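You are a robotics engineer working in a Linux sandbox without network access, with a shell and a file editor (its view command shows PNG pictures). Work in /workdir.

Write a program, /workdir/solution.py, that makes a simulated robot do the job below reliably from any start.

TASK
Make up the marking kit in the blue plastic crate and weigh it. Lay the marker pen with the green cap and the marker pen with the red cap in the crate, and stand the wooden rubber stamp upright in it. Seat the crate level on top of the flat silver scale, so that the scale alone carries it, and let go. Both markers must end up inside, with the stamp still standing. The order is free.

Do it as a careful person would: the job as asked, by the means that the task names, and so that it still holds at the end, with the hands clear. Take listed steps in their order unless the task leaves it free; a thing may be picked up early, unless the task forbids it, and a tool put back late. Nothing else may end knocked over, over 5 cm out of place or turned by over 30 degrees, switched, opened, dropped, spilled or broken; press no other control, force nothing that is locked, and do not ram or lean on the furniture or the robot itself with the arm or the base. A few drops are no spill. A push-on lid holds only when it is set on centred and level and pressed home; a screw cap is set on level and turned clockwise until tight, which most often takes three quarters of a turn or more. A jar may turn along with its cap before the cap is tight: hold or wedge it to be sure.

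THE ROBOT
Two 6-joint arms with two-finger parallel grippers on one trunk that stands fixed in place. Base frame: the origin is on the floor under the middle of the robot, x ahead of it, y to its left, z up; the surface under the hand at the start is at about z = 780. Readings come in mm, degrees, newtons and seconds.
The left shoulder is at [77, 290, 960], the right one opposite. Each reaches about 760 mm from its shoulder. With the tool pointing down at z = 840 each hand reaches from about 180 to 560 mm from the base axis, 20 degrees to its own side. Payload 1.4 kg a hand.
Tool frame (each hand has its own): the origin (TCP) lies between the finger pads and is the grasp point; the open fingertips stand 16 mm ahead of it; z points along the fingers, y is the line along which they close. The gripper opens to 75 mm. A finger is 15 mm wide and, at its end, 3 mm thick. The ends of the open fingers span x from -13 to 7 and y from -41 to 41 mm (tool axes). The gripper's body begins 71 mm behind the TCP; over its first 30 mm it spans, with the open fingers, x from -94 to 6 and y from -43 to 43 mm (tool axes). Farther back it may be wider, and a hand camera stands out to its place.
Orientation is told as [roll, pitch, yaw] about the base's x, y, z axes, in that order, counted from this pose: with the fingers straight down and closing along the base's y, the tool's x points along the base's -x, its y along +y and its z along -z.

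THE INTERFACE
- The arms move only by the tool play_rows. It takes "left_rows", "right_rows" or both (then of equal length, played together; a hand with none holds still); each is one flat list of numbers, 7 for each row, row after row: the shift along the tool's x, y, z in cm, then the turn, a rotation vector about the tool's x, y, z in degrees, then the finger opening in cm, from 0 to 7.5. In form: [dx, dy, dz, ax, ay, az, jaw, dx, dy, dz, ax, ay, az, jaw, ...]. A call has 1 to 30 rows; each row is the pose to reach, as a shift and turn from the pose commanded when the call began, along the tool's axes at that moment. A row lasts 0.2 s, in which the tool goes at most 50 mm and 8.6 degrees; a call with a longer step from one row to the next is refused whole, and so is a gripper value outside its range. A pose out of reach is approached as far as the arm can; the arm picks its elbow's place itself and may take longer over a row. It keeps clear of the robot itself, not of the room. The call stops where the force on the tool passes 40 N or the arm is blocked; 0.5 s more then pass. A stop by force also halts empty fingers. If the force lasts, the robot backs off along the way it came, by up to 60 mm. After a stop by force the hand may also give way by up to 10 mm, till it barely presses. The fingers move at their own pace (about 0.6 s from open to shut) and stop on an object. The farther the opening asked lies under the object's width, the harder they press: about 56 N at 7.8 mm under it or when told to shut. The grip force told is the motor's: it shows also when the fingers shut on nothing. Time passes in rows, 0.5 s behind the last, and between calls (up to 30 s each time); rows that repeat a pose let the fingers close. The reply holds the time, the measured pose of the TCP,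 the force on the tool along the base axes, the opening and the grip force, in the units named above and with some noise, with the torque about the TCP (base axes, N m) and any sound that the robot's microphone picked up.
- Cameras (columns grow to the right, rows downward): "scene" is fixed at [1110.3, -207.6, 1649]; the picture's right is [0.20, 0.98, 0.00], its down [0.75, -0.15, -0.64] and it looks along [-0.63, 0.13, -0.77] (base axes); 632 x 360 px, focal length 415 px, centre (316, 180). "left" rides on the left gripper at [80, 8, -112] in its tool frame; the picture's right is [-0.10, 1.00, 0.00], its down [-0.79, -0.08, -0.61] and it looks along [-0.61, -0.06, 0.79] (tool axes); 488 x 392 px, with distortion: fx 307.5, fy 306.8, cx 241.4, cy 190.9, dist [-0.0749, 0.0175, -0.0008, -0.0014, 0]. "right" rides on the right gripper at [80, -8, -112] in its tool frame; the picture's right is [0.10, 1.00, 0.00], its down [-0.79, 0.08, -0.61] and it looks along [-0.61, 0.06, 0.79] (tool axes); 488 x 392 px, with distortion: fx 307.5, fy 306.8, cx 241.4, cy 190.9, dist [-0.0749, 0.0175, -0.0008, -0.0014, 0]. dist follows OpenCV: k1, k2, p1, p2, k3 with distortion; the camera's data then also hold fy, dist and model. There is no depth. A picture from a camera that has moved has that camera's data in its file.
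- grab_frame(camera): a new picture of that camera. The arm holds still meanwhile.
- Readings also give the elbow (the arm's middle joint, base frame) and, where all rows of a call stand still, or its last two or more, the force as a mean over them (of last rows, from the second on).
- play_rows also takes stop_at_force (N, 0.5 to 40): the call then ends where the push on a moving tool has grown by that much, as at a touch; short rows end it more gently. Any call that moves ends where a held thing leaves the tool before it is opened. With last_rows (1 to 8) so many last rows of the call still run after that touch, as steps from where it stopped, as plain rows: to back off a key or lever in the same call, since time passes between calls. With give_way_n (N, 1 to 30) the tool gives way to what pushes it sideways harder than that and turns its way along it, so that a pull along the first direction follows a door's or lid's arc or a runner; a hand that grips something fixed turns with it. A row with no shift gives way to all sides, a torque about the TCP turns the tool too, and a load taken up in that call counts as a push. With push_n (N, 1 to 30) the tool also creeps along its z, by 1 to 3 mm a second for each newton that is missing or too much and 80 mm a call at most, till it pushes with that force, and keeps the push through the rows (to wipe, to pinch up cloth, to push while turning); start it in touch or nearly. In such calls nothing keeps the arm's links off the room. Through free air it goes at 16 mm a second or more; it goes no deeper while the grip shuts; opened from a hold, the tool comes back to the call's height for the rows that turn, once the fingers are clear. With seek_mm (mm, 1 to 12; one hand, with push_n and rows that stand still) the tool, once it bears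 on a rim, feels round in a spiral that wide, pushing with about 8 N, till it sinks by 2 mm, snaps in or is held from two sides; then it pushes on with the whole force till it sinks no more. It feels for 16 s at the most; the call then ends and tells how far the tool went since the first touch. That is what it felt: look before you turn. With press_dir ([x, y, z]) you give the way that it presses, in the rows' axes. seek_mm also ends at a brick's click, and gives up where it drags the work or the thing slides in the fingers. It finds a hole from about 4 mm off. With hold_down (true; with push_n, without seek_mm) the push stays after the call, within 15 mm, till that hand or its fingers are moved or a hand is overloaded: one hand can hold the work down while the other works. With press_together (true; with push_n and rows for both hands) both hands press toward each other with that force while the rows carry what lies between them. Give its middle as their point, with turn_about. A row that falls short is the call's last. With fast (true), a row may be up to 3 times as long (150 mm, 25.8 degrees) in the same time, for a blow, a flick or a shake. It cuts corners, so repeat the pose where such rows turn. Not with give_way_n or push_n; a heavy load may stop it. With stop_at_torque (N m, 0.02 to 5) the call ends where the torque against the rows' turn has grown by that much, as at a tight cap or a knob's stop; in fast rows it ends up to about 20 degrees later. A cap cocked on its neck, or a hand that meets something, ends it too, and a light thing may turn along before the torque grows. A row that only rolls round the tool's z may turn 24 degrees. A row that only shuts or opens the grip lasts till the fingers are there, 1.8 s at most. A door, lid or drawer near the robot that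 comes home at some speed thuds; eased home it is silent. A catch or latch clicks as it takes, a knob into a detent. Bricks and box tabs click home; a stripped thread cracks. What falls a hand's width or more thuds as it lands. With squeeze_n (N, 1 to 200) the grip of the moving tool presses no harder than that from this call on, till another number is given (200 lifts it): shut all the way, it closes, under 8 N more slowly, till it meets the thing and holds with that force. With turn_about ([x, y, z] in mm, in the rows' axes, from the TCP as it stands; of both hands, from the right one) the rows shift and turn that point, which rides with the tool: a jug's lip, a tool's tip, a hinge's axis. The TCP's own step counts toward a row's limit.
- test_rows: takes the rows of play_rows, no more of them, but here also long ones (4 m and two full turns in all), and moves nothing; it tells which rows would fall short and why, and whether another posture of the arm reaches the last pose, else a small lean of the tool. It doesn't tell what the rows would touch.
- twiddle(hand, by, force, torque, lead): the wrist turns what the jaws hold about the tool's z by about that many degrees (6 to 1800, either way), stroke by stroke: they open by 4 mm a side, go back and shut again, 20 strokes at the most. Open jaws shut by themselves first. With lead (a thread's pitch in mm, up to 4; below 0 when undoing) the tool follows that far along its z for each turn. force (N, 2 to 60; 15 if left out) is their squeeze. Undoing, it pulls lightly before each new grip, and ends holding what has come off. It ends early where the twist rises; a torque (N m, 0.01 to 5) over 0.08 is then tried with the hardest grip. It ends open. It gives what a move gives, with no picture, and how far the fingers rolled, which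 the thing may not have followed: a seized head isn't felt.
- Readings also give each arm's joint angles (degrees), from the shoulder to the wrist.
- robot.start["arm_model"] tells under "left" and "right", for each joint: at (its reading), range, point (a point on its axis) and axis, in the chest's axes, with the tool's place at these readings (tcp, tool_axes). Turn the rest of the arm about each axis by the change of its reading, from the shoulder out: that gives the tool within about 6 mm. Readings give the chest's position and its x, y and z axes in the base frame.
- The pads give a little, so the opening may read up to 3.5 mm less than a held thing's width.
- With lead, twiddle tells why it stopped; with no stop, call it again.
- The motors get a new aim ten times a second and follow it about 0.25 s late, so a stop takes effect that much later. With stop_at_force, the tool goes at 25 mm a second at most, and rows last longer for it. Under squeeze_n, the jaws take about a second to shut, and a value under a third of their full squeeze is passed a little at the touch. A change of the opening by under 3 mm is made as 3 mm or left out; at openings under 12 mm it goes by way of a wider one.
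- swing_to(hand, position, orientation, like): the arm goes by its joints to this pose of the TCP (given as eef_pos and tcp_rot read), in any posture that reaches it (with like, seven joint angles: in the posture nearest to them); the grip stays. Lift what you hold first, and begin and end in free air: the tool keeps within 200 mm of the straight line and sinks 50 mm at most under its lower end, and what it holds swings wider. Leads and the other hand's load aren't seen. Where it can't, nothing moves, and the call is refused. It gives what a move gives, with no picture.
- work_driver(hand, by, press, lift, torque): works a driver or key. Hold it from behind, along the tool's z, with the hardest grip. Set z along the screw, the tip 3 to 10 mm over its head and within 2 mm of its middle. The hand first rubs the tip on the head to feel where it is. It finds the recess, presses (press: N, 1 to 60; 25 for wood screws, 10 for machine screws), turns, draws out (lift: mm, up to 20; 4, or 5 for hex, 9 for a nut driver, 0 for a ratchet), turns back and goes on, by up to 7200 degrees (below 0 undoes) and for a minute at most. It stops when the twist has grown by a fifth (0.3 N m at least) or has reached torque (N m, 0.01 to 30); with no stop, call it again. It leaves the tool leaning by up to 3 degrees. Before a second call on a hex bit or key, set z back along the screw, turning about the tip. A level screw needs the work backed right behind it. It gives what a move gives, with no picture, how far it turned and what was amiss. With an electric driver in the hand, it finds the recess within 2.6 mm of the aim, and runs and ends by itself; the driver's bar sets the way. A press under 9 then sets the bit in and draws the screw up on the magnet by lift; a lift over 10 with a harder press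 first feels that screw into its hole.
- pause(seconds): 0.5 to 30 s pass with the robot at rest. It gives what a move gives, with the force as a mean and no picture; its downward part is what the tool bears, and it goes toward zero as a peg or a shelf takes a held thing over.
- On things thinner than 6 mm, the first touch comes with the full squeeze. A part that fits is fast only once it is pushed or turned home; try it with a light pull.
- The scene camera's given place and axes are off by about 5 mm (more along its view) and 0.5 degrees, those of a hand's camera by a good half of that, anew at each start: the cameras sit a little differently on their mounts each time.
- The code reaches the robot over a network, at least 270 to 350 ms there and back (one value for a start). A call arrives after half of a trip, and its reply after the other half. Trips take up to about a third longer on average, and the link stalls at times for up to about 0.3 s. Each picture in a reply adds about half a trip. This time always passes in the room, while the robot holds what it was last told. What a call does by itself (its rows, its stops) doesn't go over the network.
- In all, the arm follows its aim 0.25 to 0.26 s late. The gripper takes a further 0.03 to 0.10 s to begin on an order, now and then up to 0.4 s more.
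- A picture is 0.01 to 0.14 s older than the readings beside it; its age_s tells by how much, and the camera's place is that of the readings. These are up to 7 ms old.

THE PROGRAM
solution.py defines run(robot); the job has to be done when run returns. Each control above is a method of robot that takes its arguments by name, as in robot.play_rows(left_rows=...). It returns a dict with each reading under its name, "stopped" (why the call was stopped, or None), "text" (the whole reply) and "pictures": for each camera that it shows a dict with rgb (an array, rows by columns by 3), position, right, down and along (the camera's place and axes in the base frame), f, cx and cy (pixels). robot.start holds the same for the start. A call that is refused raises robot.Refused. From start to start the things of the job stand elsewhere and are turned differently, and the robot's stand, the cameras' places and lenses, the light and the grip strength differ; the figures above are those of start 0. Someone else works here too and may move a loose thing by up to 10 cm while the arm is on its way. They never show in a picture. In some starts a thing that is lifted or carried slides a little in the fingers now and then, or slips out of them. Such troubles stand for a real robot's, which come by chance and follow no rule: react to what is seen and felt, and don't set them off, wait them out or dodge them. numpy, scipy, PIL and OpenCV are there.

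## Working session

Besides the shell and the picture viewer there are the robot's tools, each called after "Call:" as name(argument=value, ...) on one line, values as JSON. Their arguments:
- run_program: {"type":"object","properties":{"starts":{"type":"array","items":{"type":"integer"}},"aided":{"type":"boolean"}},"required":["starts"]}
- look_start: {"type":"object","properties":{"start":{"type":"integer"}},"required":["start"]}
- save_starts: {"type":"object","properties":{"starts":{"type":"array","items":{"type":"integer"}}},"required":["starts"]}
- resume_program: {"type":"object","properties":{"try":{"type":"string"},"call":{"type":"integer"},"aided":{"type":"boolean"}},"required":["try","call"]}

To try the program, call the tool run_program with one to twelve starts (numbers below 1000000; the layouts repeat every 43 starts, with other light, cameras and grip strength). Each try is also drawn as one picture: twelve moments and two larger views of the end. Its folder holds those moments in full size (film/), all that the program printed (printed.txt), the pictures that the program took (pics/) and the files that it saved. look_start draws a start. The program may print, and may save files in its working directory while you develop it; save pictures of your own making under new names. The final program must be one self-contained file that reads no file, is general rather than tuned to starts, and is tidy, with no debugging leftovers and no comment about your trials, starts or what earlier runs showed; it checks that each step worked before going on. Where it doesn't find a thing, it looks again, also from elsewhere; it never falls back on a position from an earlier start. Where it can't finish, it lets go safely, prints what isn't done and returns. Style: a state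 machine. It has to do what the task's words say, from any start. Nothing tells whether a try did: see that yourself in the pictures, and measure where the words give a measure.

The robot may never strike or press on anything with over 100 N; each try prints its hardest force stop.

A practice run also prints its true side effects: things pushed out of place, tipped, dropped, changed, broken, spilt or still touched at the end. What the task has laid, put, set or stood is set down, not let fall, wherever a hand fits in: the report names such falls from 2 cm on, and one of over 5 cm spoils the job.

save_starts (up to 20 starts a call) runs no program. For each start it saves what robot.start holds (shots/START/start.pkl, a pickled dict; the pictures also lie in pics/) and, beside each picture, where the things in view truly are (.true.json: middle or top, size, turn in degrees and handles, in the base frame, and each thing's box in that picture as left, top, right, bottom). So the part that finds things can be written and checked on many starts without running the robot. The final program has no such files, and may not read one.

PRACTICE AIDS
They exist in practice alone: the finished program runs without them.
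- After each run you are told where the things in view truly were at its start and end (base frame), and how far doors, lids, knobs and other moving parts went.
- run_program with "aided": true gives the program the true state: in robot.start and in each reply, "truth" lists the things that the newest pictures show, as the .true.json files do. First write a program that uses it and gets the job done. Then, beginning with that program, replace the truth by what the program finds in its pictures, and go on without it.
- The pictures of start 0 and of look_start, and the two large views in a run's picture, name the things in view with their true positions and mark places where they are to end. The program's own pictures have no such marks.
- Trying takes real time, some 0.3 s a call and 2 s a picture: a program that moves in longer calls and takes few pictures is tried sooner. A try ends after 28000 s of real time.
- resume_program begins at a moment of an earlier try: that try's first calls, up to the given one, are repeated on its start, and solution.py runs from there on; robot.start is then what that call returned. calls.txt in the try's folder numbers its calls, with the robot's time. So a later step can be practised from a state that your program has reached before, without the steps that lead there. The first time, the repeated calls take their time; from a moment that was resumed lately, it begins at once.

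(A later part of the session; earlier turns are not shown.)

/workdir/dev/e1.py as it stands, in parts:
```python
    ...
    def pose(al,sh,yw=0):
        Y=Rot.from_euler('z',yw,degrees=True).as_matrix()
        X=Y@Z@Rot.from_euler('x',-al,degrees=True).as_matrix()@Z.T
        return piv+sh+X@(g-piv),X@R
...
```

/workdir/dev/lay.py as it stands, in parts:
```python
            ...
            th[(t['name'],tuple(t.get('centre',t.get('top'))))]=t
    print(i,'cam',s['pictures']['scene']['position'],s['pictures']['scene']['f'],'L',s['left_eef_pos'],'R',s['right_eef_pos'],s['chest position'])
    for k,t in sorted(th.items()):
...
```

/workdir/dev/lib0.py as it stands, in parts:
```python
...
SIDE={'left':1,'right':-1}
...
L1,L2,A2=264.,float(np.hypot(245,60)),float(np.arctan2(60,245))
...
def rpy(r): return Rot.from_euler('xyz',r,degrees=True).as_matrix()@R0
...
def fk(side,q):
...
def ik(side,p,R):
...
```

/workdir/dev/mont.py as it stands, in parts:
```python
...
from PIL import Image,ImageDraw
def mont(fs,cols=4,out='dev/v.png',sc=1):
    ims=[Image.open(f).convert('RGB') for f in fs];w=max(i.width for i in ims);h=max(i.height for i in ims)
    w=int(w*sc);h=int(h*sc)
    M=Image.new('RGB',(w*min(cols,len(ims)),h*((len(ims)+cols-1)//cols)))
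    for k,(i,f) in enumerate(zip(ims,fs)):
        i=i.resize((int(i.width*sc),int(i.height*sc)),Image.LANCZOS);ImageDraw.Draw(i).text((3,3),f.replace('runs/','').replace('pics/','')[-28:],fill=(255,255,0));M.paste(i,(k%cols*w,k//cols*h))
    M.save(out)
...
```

View /workdir/runs/005_start18/film.png

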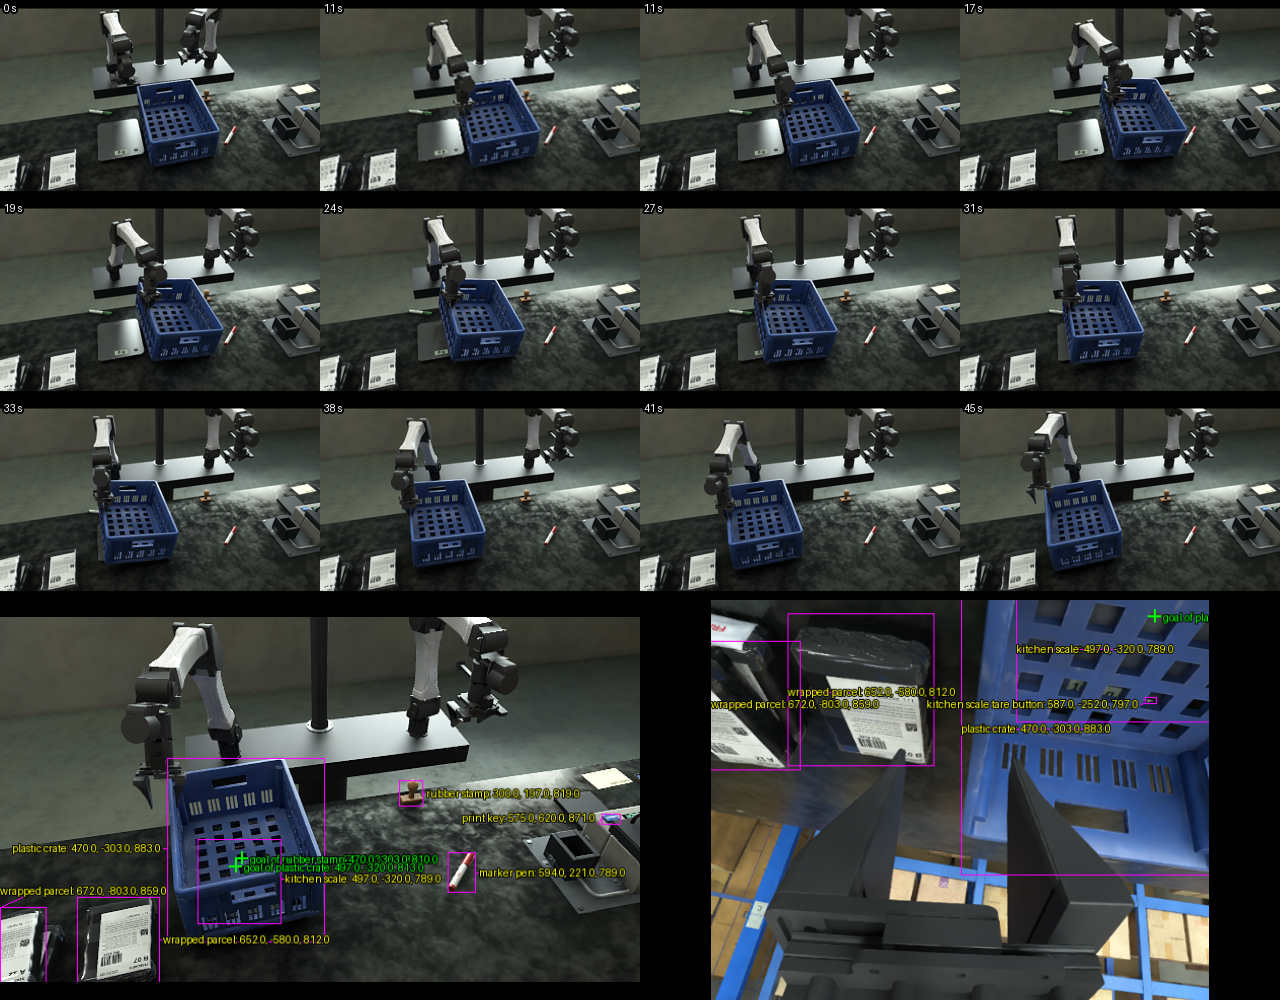

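```bash
cd /workdir
cat > dev/vis0.py <<'E'
import numpy as np,cv2,pickle,json
def load(i):
    s=pickle.load(open(f'shots/{i}/start.pkl','rb'));th={}
    for c in ['scene','left','right']:
        for t in json.load(open(f'shots/{i}/pics/000_{c}.true.json'))['things']:
            k=t['name']
            if k=='marker pen':k='red' if t['centre'][1]>0 else 'green'
            th[{'plastic crate':'crate','kitchen scale':'scale','rubber stamp':'stamp'}.get(k,k)]=t
    return s,th
def pic(f):
    d=json.load(open(f[:-4]+'.json'));d={k:np.array(v) if isinstance(v,list) else v for k,v in d.items()};d['rgb']=cv2.imread(f)[:,:,::-1].copy();return d
def proj(c,P):
    d=P-c['position'];z=d@c['along'];x=d@c['right']/z;y=d@c['down']/z
    if 'dist' in c:
        k1,k2,p1,p2,k3=c['dist'];r=x*x+y*y;g=1+k1*r+k2*r*r+k3*r**3
        x,y=x*g+2*p1*x*y+p2*(r+2*x*x),y*g+p1*(r+2*y*y)+2*p2*x*y
    return np.stack([c['cx']+c['f']*x,c['cy']+c.get('fy',c['f'])*y],-1)
def rect(c,ctr,yaw,z,w,h,res):
    u,v=np.meshgrid((np.arange(int(w/res))+.5)*res-w/2,h/2-(np.arange(int(h/res))+.5)*res);a=np.radians(yaw)
    P=np.stack([ctr[0]+u*np.cos(a)-v*np.sin(a),ctr[1]+u*np.sin(a)+v*np.cos(a),0*u+z],-1);m=proj(c,P).astype(np.float32)
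    return cv2.remap(c['rgb'],m[...,0],m[...,1],cv2.INTER_CUBIC)
E
cat > dev/t.py <<'E'
exec(open('dev/vis0.py').read())
T=[]
for i in range(30):
    s,th=load(i);c=s['pictures']['scene'];t=th['scale']
    im=rect(c,np.array(t['centre'][:2])+[30,-100],90,798,620,420,2)
    a=np.radians(t['yaw']);
    cv2.putText(im,str(i),(3,14),0,.5,(255,255,0));T.append(im)
M=np.vstack([np.hstack(T[k*6:k*6+6]) for k in range(5)]);cv2.imwrite('dev/v.png',M[:,:,::-1])
E
python3 dev/t.py
```

```text
(no output)
```

View /workdir/dev/v.png

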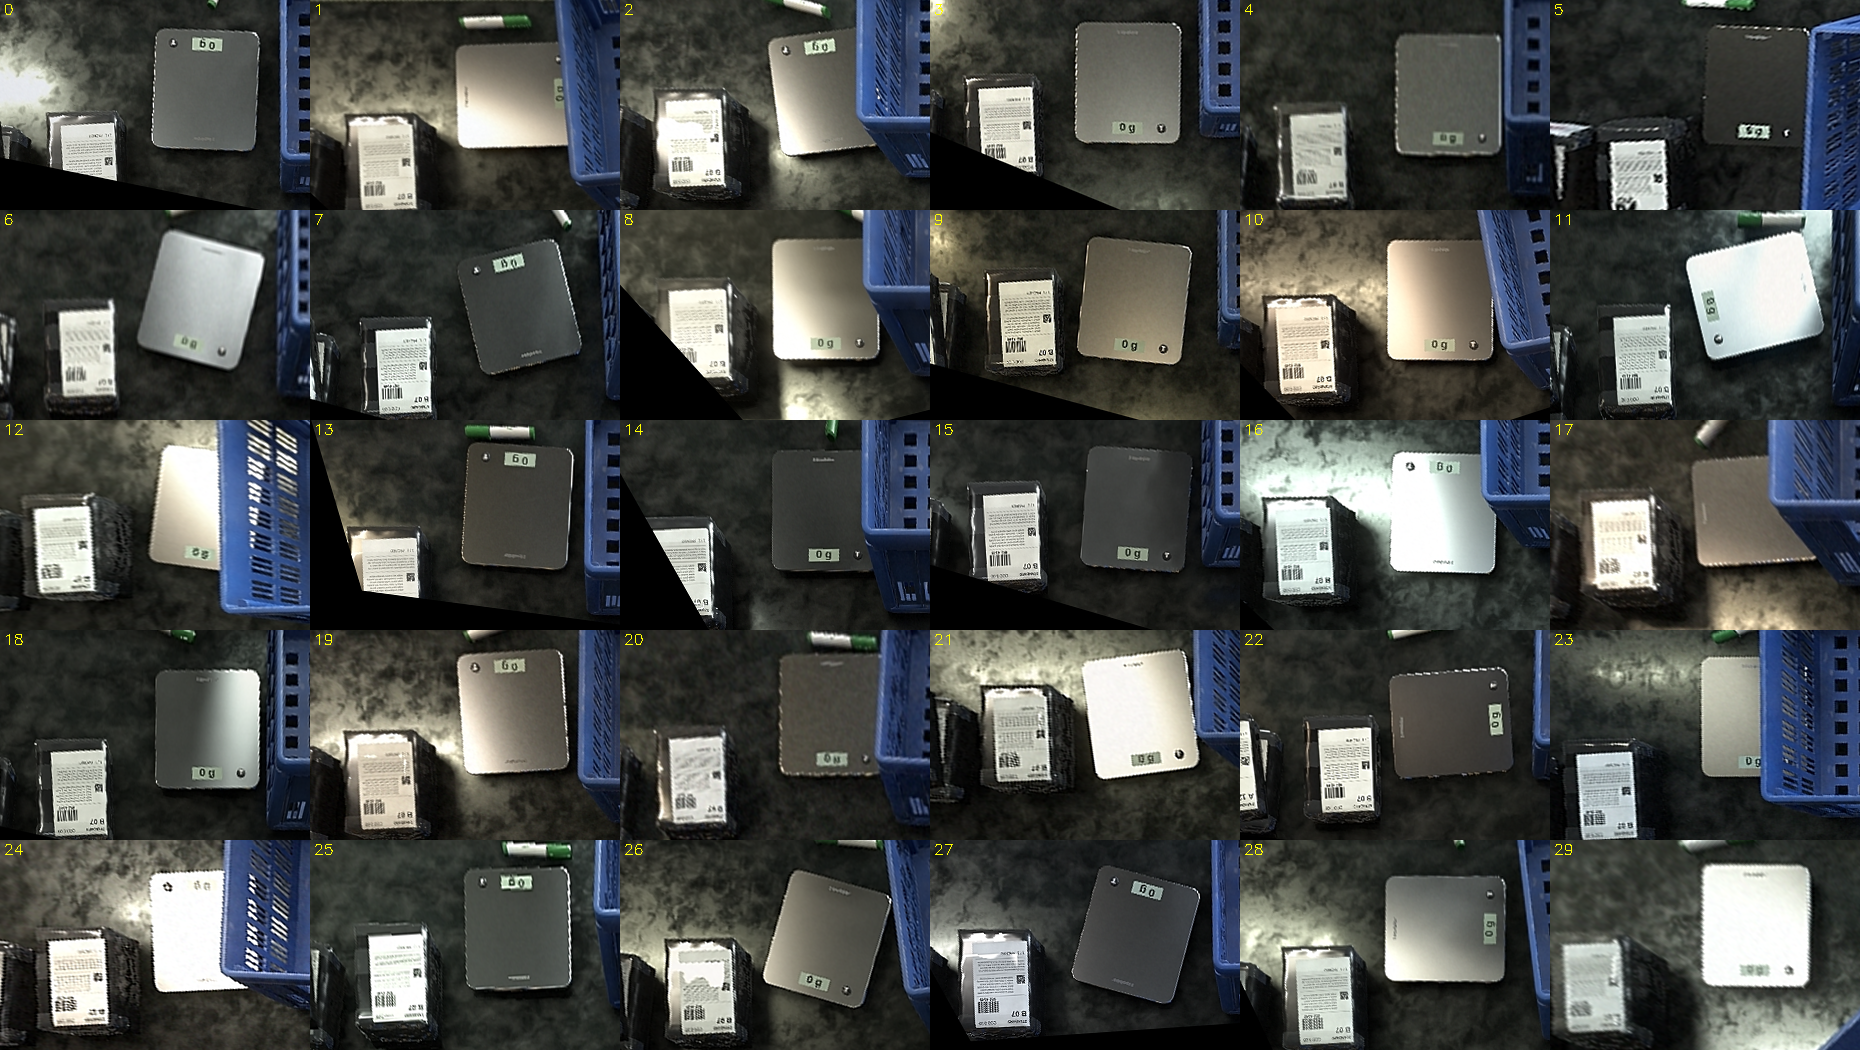

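```bash
cd /workdir; cat > dev/t.py <<'E'
exec(open('dev/vis0.py').read())
F=[];Rm=[];M=[];Pc=[]
for i in range(29):
    s,th=load(i);c=s['pictures']['scene'];t=th['crate'];yw=(t['yaw']+90)%180-90
    F.append(rect(c,t['centre'],yw,792,440,340,1));Rm.append(rect(c,t['centre'],yw,950,440,340,1))
F=np.median(F,0).astype(np.uint8);Rm=np.median(Rm,0).astype(np.uint8)
s,th=load(0)
a=rect(s['pictures']['right'],th['green']['centre'],th['green']['yaw'],789,220,85,.25)
b=cv2.resize(s['pictures']['left']['rgb'][110:195,220:305],(340,340),interpolation=cv2.INTER_CUBIC)
s,th=load(8)
b2=cv2.resize(s['pictures']['scene']['rgb'][185:245,495:555],(340,340),interpolation=cv2.INTER_CUBIC)
top=cv2.resize(np.hstack([F,Rm]),None,fx=2,fy=2,interpolation=cv2.INTER_CUBIC)
bot=np.hstack([a,b,b2,np.zeros((340,200,3),np.uint8)])
cv2.imwrite('dev/v.png',np.vstack([top,bot])[:,:,::-1])
E
python3 dev/t.py
```

```text
(no output)
```

View /workdir/dev/v.png

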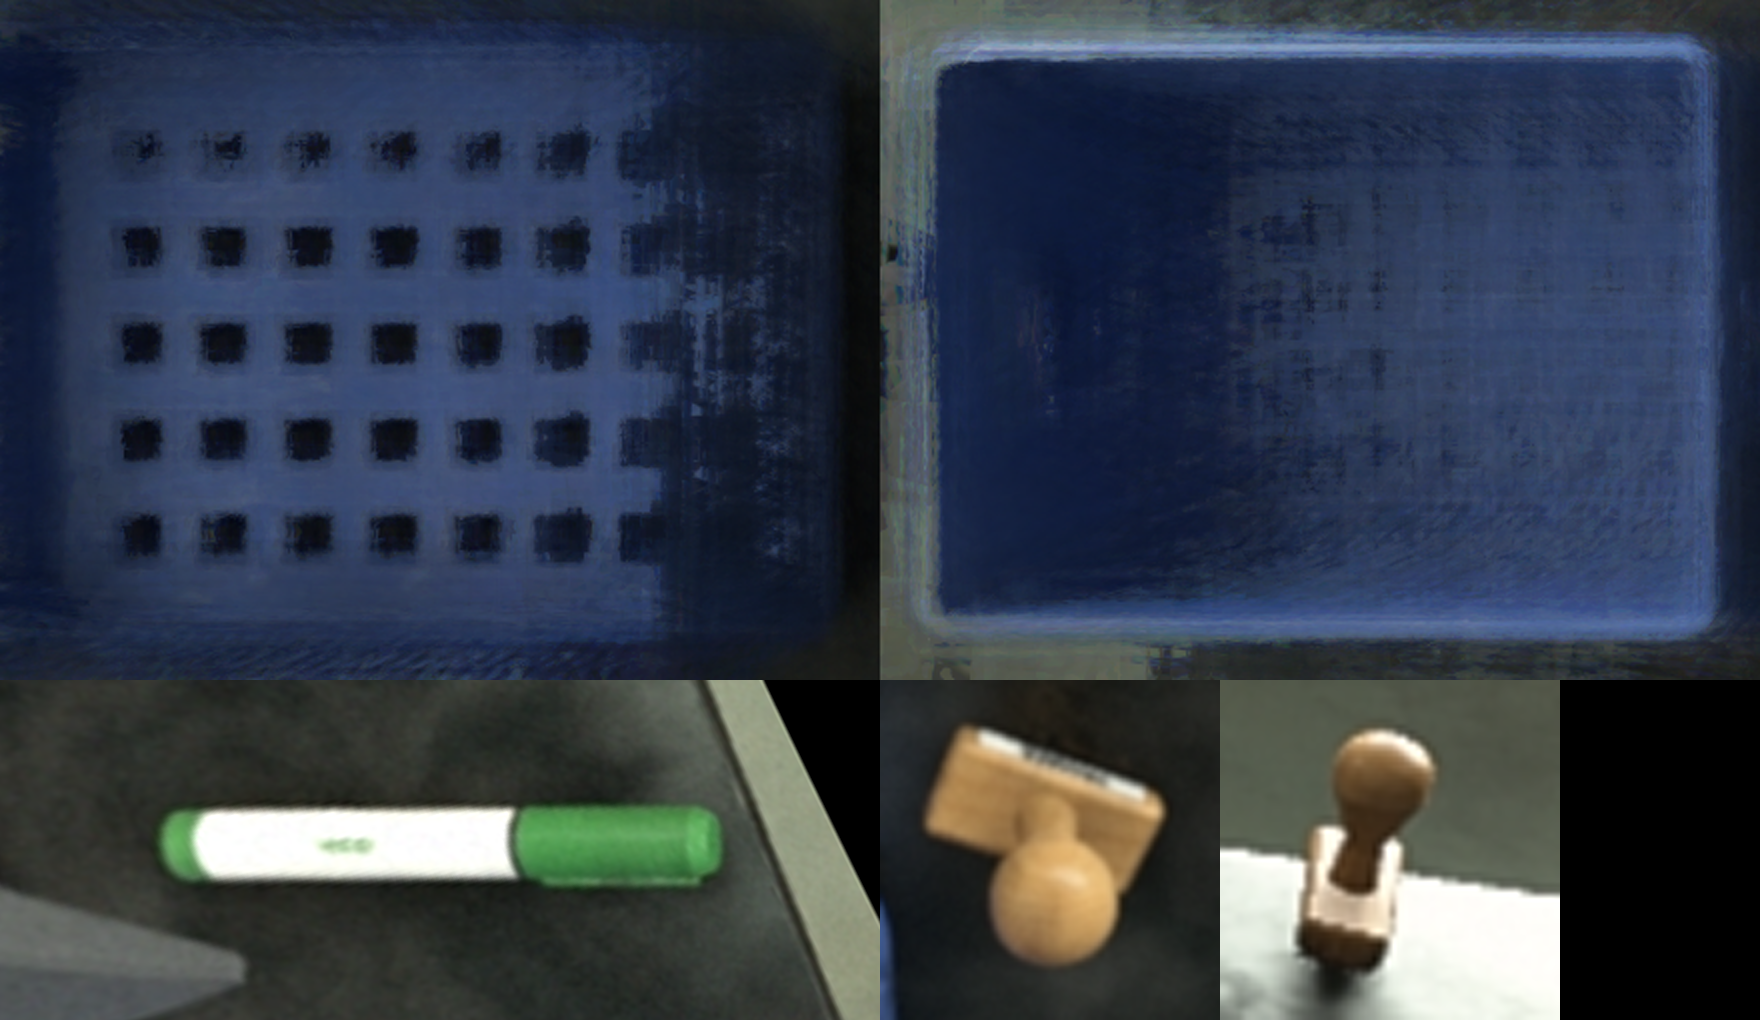

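```bash
cd /workdir
cat > dev/t.py <<'E'
exec(open('dev/vis0.py').read());exec(open('dev/lib0.py').read())
def spheres(side,q,j=37.5):
    p,R=fk(side,q);S=[]
    for s in(-1,1):
        S+=[(-1,s*(j+1),10,6),(-5,s*(j+2),-8,9),(-8,s*(j+4),-30,13),(-10,s*(j+5),-56,16),(-35,s*(j+4),-56,15)]
        S+=[(x,s*34,-88,20) for x in(-12,-45,-76)]
    S+=[(x,0,-88,20) for x in(-12,-45,-76)]+[(-44,0,z,32) for z in(-120,-166)]+[(80,8*SIDE[side],-116,20),(50,0,-122,10),(20,0,-128,10)]
    S=np.array(S,float);P=list(p+S[:,:3]@R.T);r=list(S[:,3])
    a,b,c,d,e,f=q;rr=np.array([np.cos(a),np.sin(a),0]);up=np.array([0,0,1.]);di=lambda t:rr*np.cos(t)-up*np.sin(t)
    Sx=np.array([60,300*SIDE[side],960.])+20*rr;E=Sx+L1*di(b-np.pi/2);t=b+c-np.pi/2;W=E+L2*di(t-A2);K=W+74*di(t+d)
    P+=[K-65*di(t+d+np.pi/2),W,E]+[W-di(t)*k for k in(60,120,180)];r+=[34,40,42,28,28,28]
    return np.array(P),np.array(r)
T=[]
for i,box in((5,(370,0,610,300)),(8,(20,0,520,200)),(12,(290,0,560,200)),(3,(20,0,400,170))):
    s,th=load(i);c=s['pictures']['scene'];k=4
    im=cv2.resize((255*(c['rgb']/255.)**.6).astype(np.uint8),None,fx=k,fy=k,interpolation=cv2.INTER_CUBIC)
    for side in SIDE:
        q,_=ik(side,np.array(s[side+'_eef_pos']),rpy(s[side+'_tcp_rot']));P,r=spheres(side,q);uv=(proj(c,P)+.5)*k
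        for u,rr,p in zip(uv,r,P):cv2.circle(im,tuple(int(v) for v in u),int(rr*c['f']*k/((p-c['position'])@c['along'])),(255,255,0),1)
    B=np.array([[x,y,z] for x in(-100,130) for y in(-380,380) for z in(840,890)],float)
    for u in (proj(c,B)+.5)*k:cv2.circle(im,tuple(int(v) for v in u),4,(255,0,0),-1)
    im=im[box[1]*k:box[3]*k,box[0]*k:box[2]*k];T.append(im)
f=lambda im,h:cv2.resize(im,(int(im.shape[1]*h/im.shape[0]),h),interpolation=cv2.INTER_AREA)
a=np.hstack([f(T[0],700),f(T[2],700)]);b=f(T[1],600);b=cv2.resize(b,(a.shape[1],600))
cv2.imwrite('dev/v.png',np.vstack([a,b])[:,:,::-1])
E
python3 dev/t.py
```

```text
(no output)
```

View /workdir/dev/v.png

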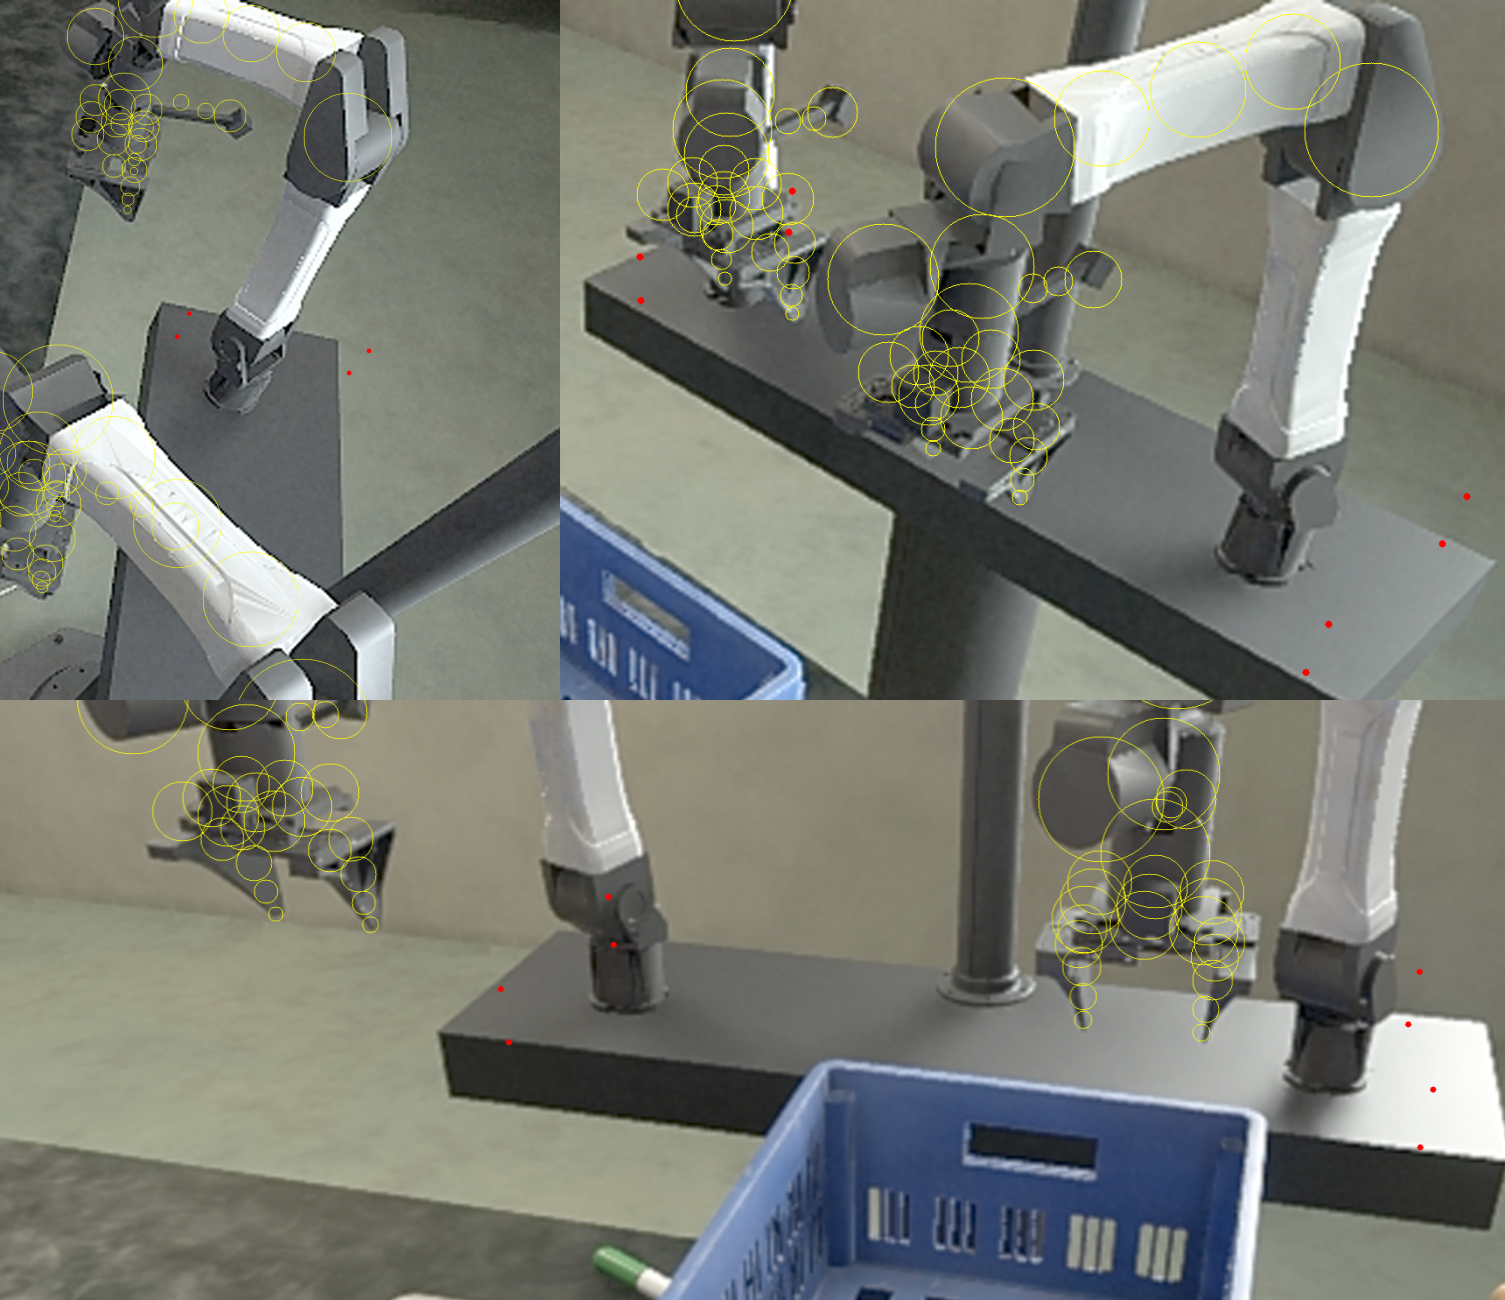

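```bash
cd /workdir; mkdir -p src; cat > src/a_head.py <<'E'
"""Make up the marking kit in the blue crate and seat the crate on the scale.

Lengths are in mm and angles in radians, in the robot's base frame, unless a name says otherwise.
"""
from dataclasses import dataclass, field

import cv2
import numpy as np
from scipy import ndimage, optimize
from scipy.spatial.transform import Rotation

TABLE = 780.0
UP = np.array([0.0, 0.0, 1.0])
CRATE_HALF = np.array([200.0, 150.0])
CRATE_HEIGHT, CRATE_FLOOR, CRATE_WALL = 170.0, 12.0, 12.0
SCALE_HALF, SCALE_HEIGHT = np.array([120.0, 105.0]), 18.0
PARCEL_HALF, PARCEL_HEIGHT = np.array([105.0, 74.0]), 64.0
LABEL_HALF = np.array([75.0, 50.0])
PEN_HALF, PEN_RADIUS = 67.5, 9.0
KNOB_HEIGHT, KNOB_RADIUS = 61.0, 17.0
rad = np.radians


# ---------------------------------------------------------------- geometry

def turn(axis, angle):
    """Rotation matrix (or a stack of them) about the axis 'x', 'y' or 'z'."""
    angle = np.asarray(angle, float)
    vector = angle.reshape(-1, 1) * np.eye(3)['xyz'.index(axis)]
    return Rotation.from_rotvec(vector).as_matrix().reshape(angle.shape + (3, 3))


def wrap(angle, period=2 * np.pi):
    return (angle + period / 2) % period - period / 2


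def unit(vector):
    return vector / np.linalg.norm(vector, axis=-1, keepdims=True)


def grid(*axes):
    """All combinations of the given values, one in each row."""
    return np.stack(np.meshgrid(*axes, indexing='ij'), -1).reshape(-1, len(axes)).astype(float)


@dataclass
class Pose:
    p: np.ndarray
    R: np.ndarray = field(default_factory=lambda: np.eye(3))

    @staticmethod
    def flat(x, y, z, yaw=0.0):
        return Pose(np.array([x, y, z], float), turn('z', yaw))

    @property
    def yaw(self):
        return float(np.arctan2(self.R[1, 0], self.R[0, 0]))

    def to_base(self, points):
        return np.asarray(points, float) @ self.R.T + self.p

    def to_local(self, points):
        return (np.asarray(points, float) - self.p) @ self.R

    def inverse(self):
        return Pose(-self.p @ self.R, self.R.T)

    def shifted(self, shift):
        return Pose(self.p + shift, self.R)

    def __matmul__(self, other):
        return Pose(self.to_base(other.p), self.R @ other.R)

    def angle_to(self, other):
        return float(Rotation.from_matrix(self.R.T @ other.R).magnitude())

    def line_to(self, other, step, step_angle=rad(6)):
        """Poses on the straight way to another pose, this one left out."""
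        spin = Rotation.from_matrix(self.R.T @ other.R).as_rotvec()
        count = int(max(np.linalg.norm(other.p - self.p) / step, np.linalg.norm(spin) / step_angle)) + 1
        return [Pose(self.p + share * (other.p - self.p), self.R @ Rotation.from_rotvec(share * spin).as_matrix())
                for share in np.arange(1, count + 1) / count]


@dataclass
class Box:
    pose: Pose
    half: np.ndarray

    @staticmethod
    def standing(foot, half, height):
        return Box(foot @ Pose(UP * height / 2), np.array([half[0], half[1], height / 2]))

    def distance(self, points):
        """Signed distance of points from the box."""
        beyond = np.abs(self.pose.to_local(points)) - self.half
        return np.linalg.norm(np.maximum(beyond, 0), axis=-1) + np.minimum(beyond.max(-1), 0)


def outline(half, corner, spacing):
    """Points round a rounded rectangle, and the outward normal at each."""
    points, normals = [], []
    for quarter in range(4):
        along, across = (half[1], half[0]) if quarter % 2 == 0 else half
        spin = turn('z', quarter * np.pi / 2)[:2, :2]
        for offset in np.linspace(corner - along, along - corner, int(2 * (along - corner) / spacing) + 1):
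            points.append(spin @ [across, offset])
            normals.append(spin @ [1.0, 0.0])
        diagonal = np.sqrt([0.5, 0.5])
        points.append(spin @ ([across - corner, along - corner] + corner * diagonal))
        normals.append(spin @ diagonal)
    return np.array(points), np.array(normals)


def at_height(points, z):
    return np.concatenate([points, np.full(points.shape[:-1] + (1,), float(z))], -1)

E
cat > dev/t.py <<'E'
exec(open('dev/vis0.py').read())
def feats(rgb):
    l=np.log(cv2.GaussianBlur(rgb.astype(np.float32),(0,0),.6)+12)
    ch=l-l[...,1:2];ok=(np.abs(ch).max(-1)<.35)&(rgb.max(-1)<245)&(rgb.max(-1)>20)
    l=l-np.median(ch[ok],0)
    r,g,b=l[...,0],l[...,1],l[...,2]
    ramp=lambda v,a,b:np.clip((v-a)/(b-a),0,1)
    blue=ramp(np.minimum(b-g,(b-r)*.6),.1,.26);green=ramp(g-np.maximum(r,b),.1,.34)
    hue=(r-g)/np.maximum(r-b,.05)
    red=ramp(r-g,.25,.6)*ramp(hue,.62,.8);wood=ramp(r-b,.2,.5)*ramp(hue,.8,.62)*ramp(hue,.1,.25)
    return np.clip(np.stack([red+wood,green+wood,blue],-1),0,1)
T=[]
for i in [2,5,8,11,14,16,17,23,27]:
    s,th=load(i);T.append((feats(s['pictures']['scene']['rgb'])*255).astype(np.uint8))
M=np.vstack([np.hstack(T[k*3:k*3+3]) for k in range(3)]);cv2.imwrite('dev/v.png',M[:,:,::-1])
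E
python3 dev/t.py
```

```text
(no output)
```

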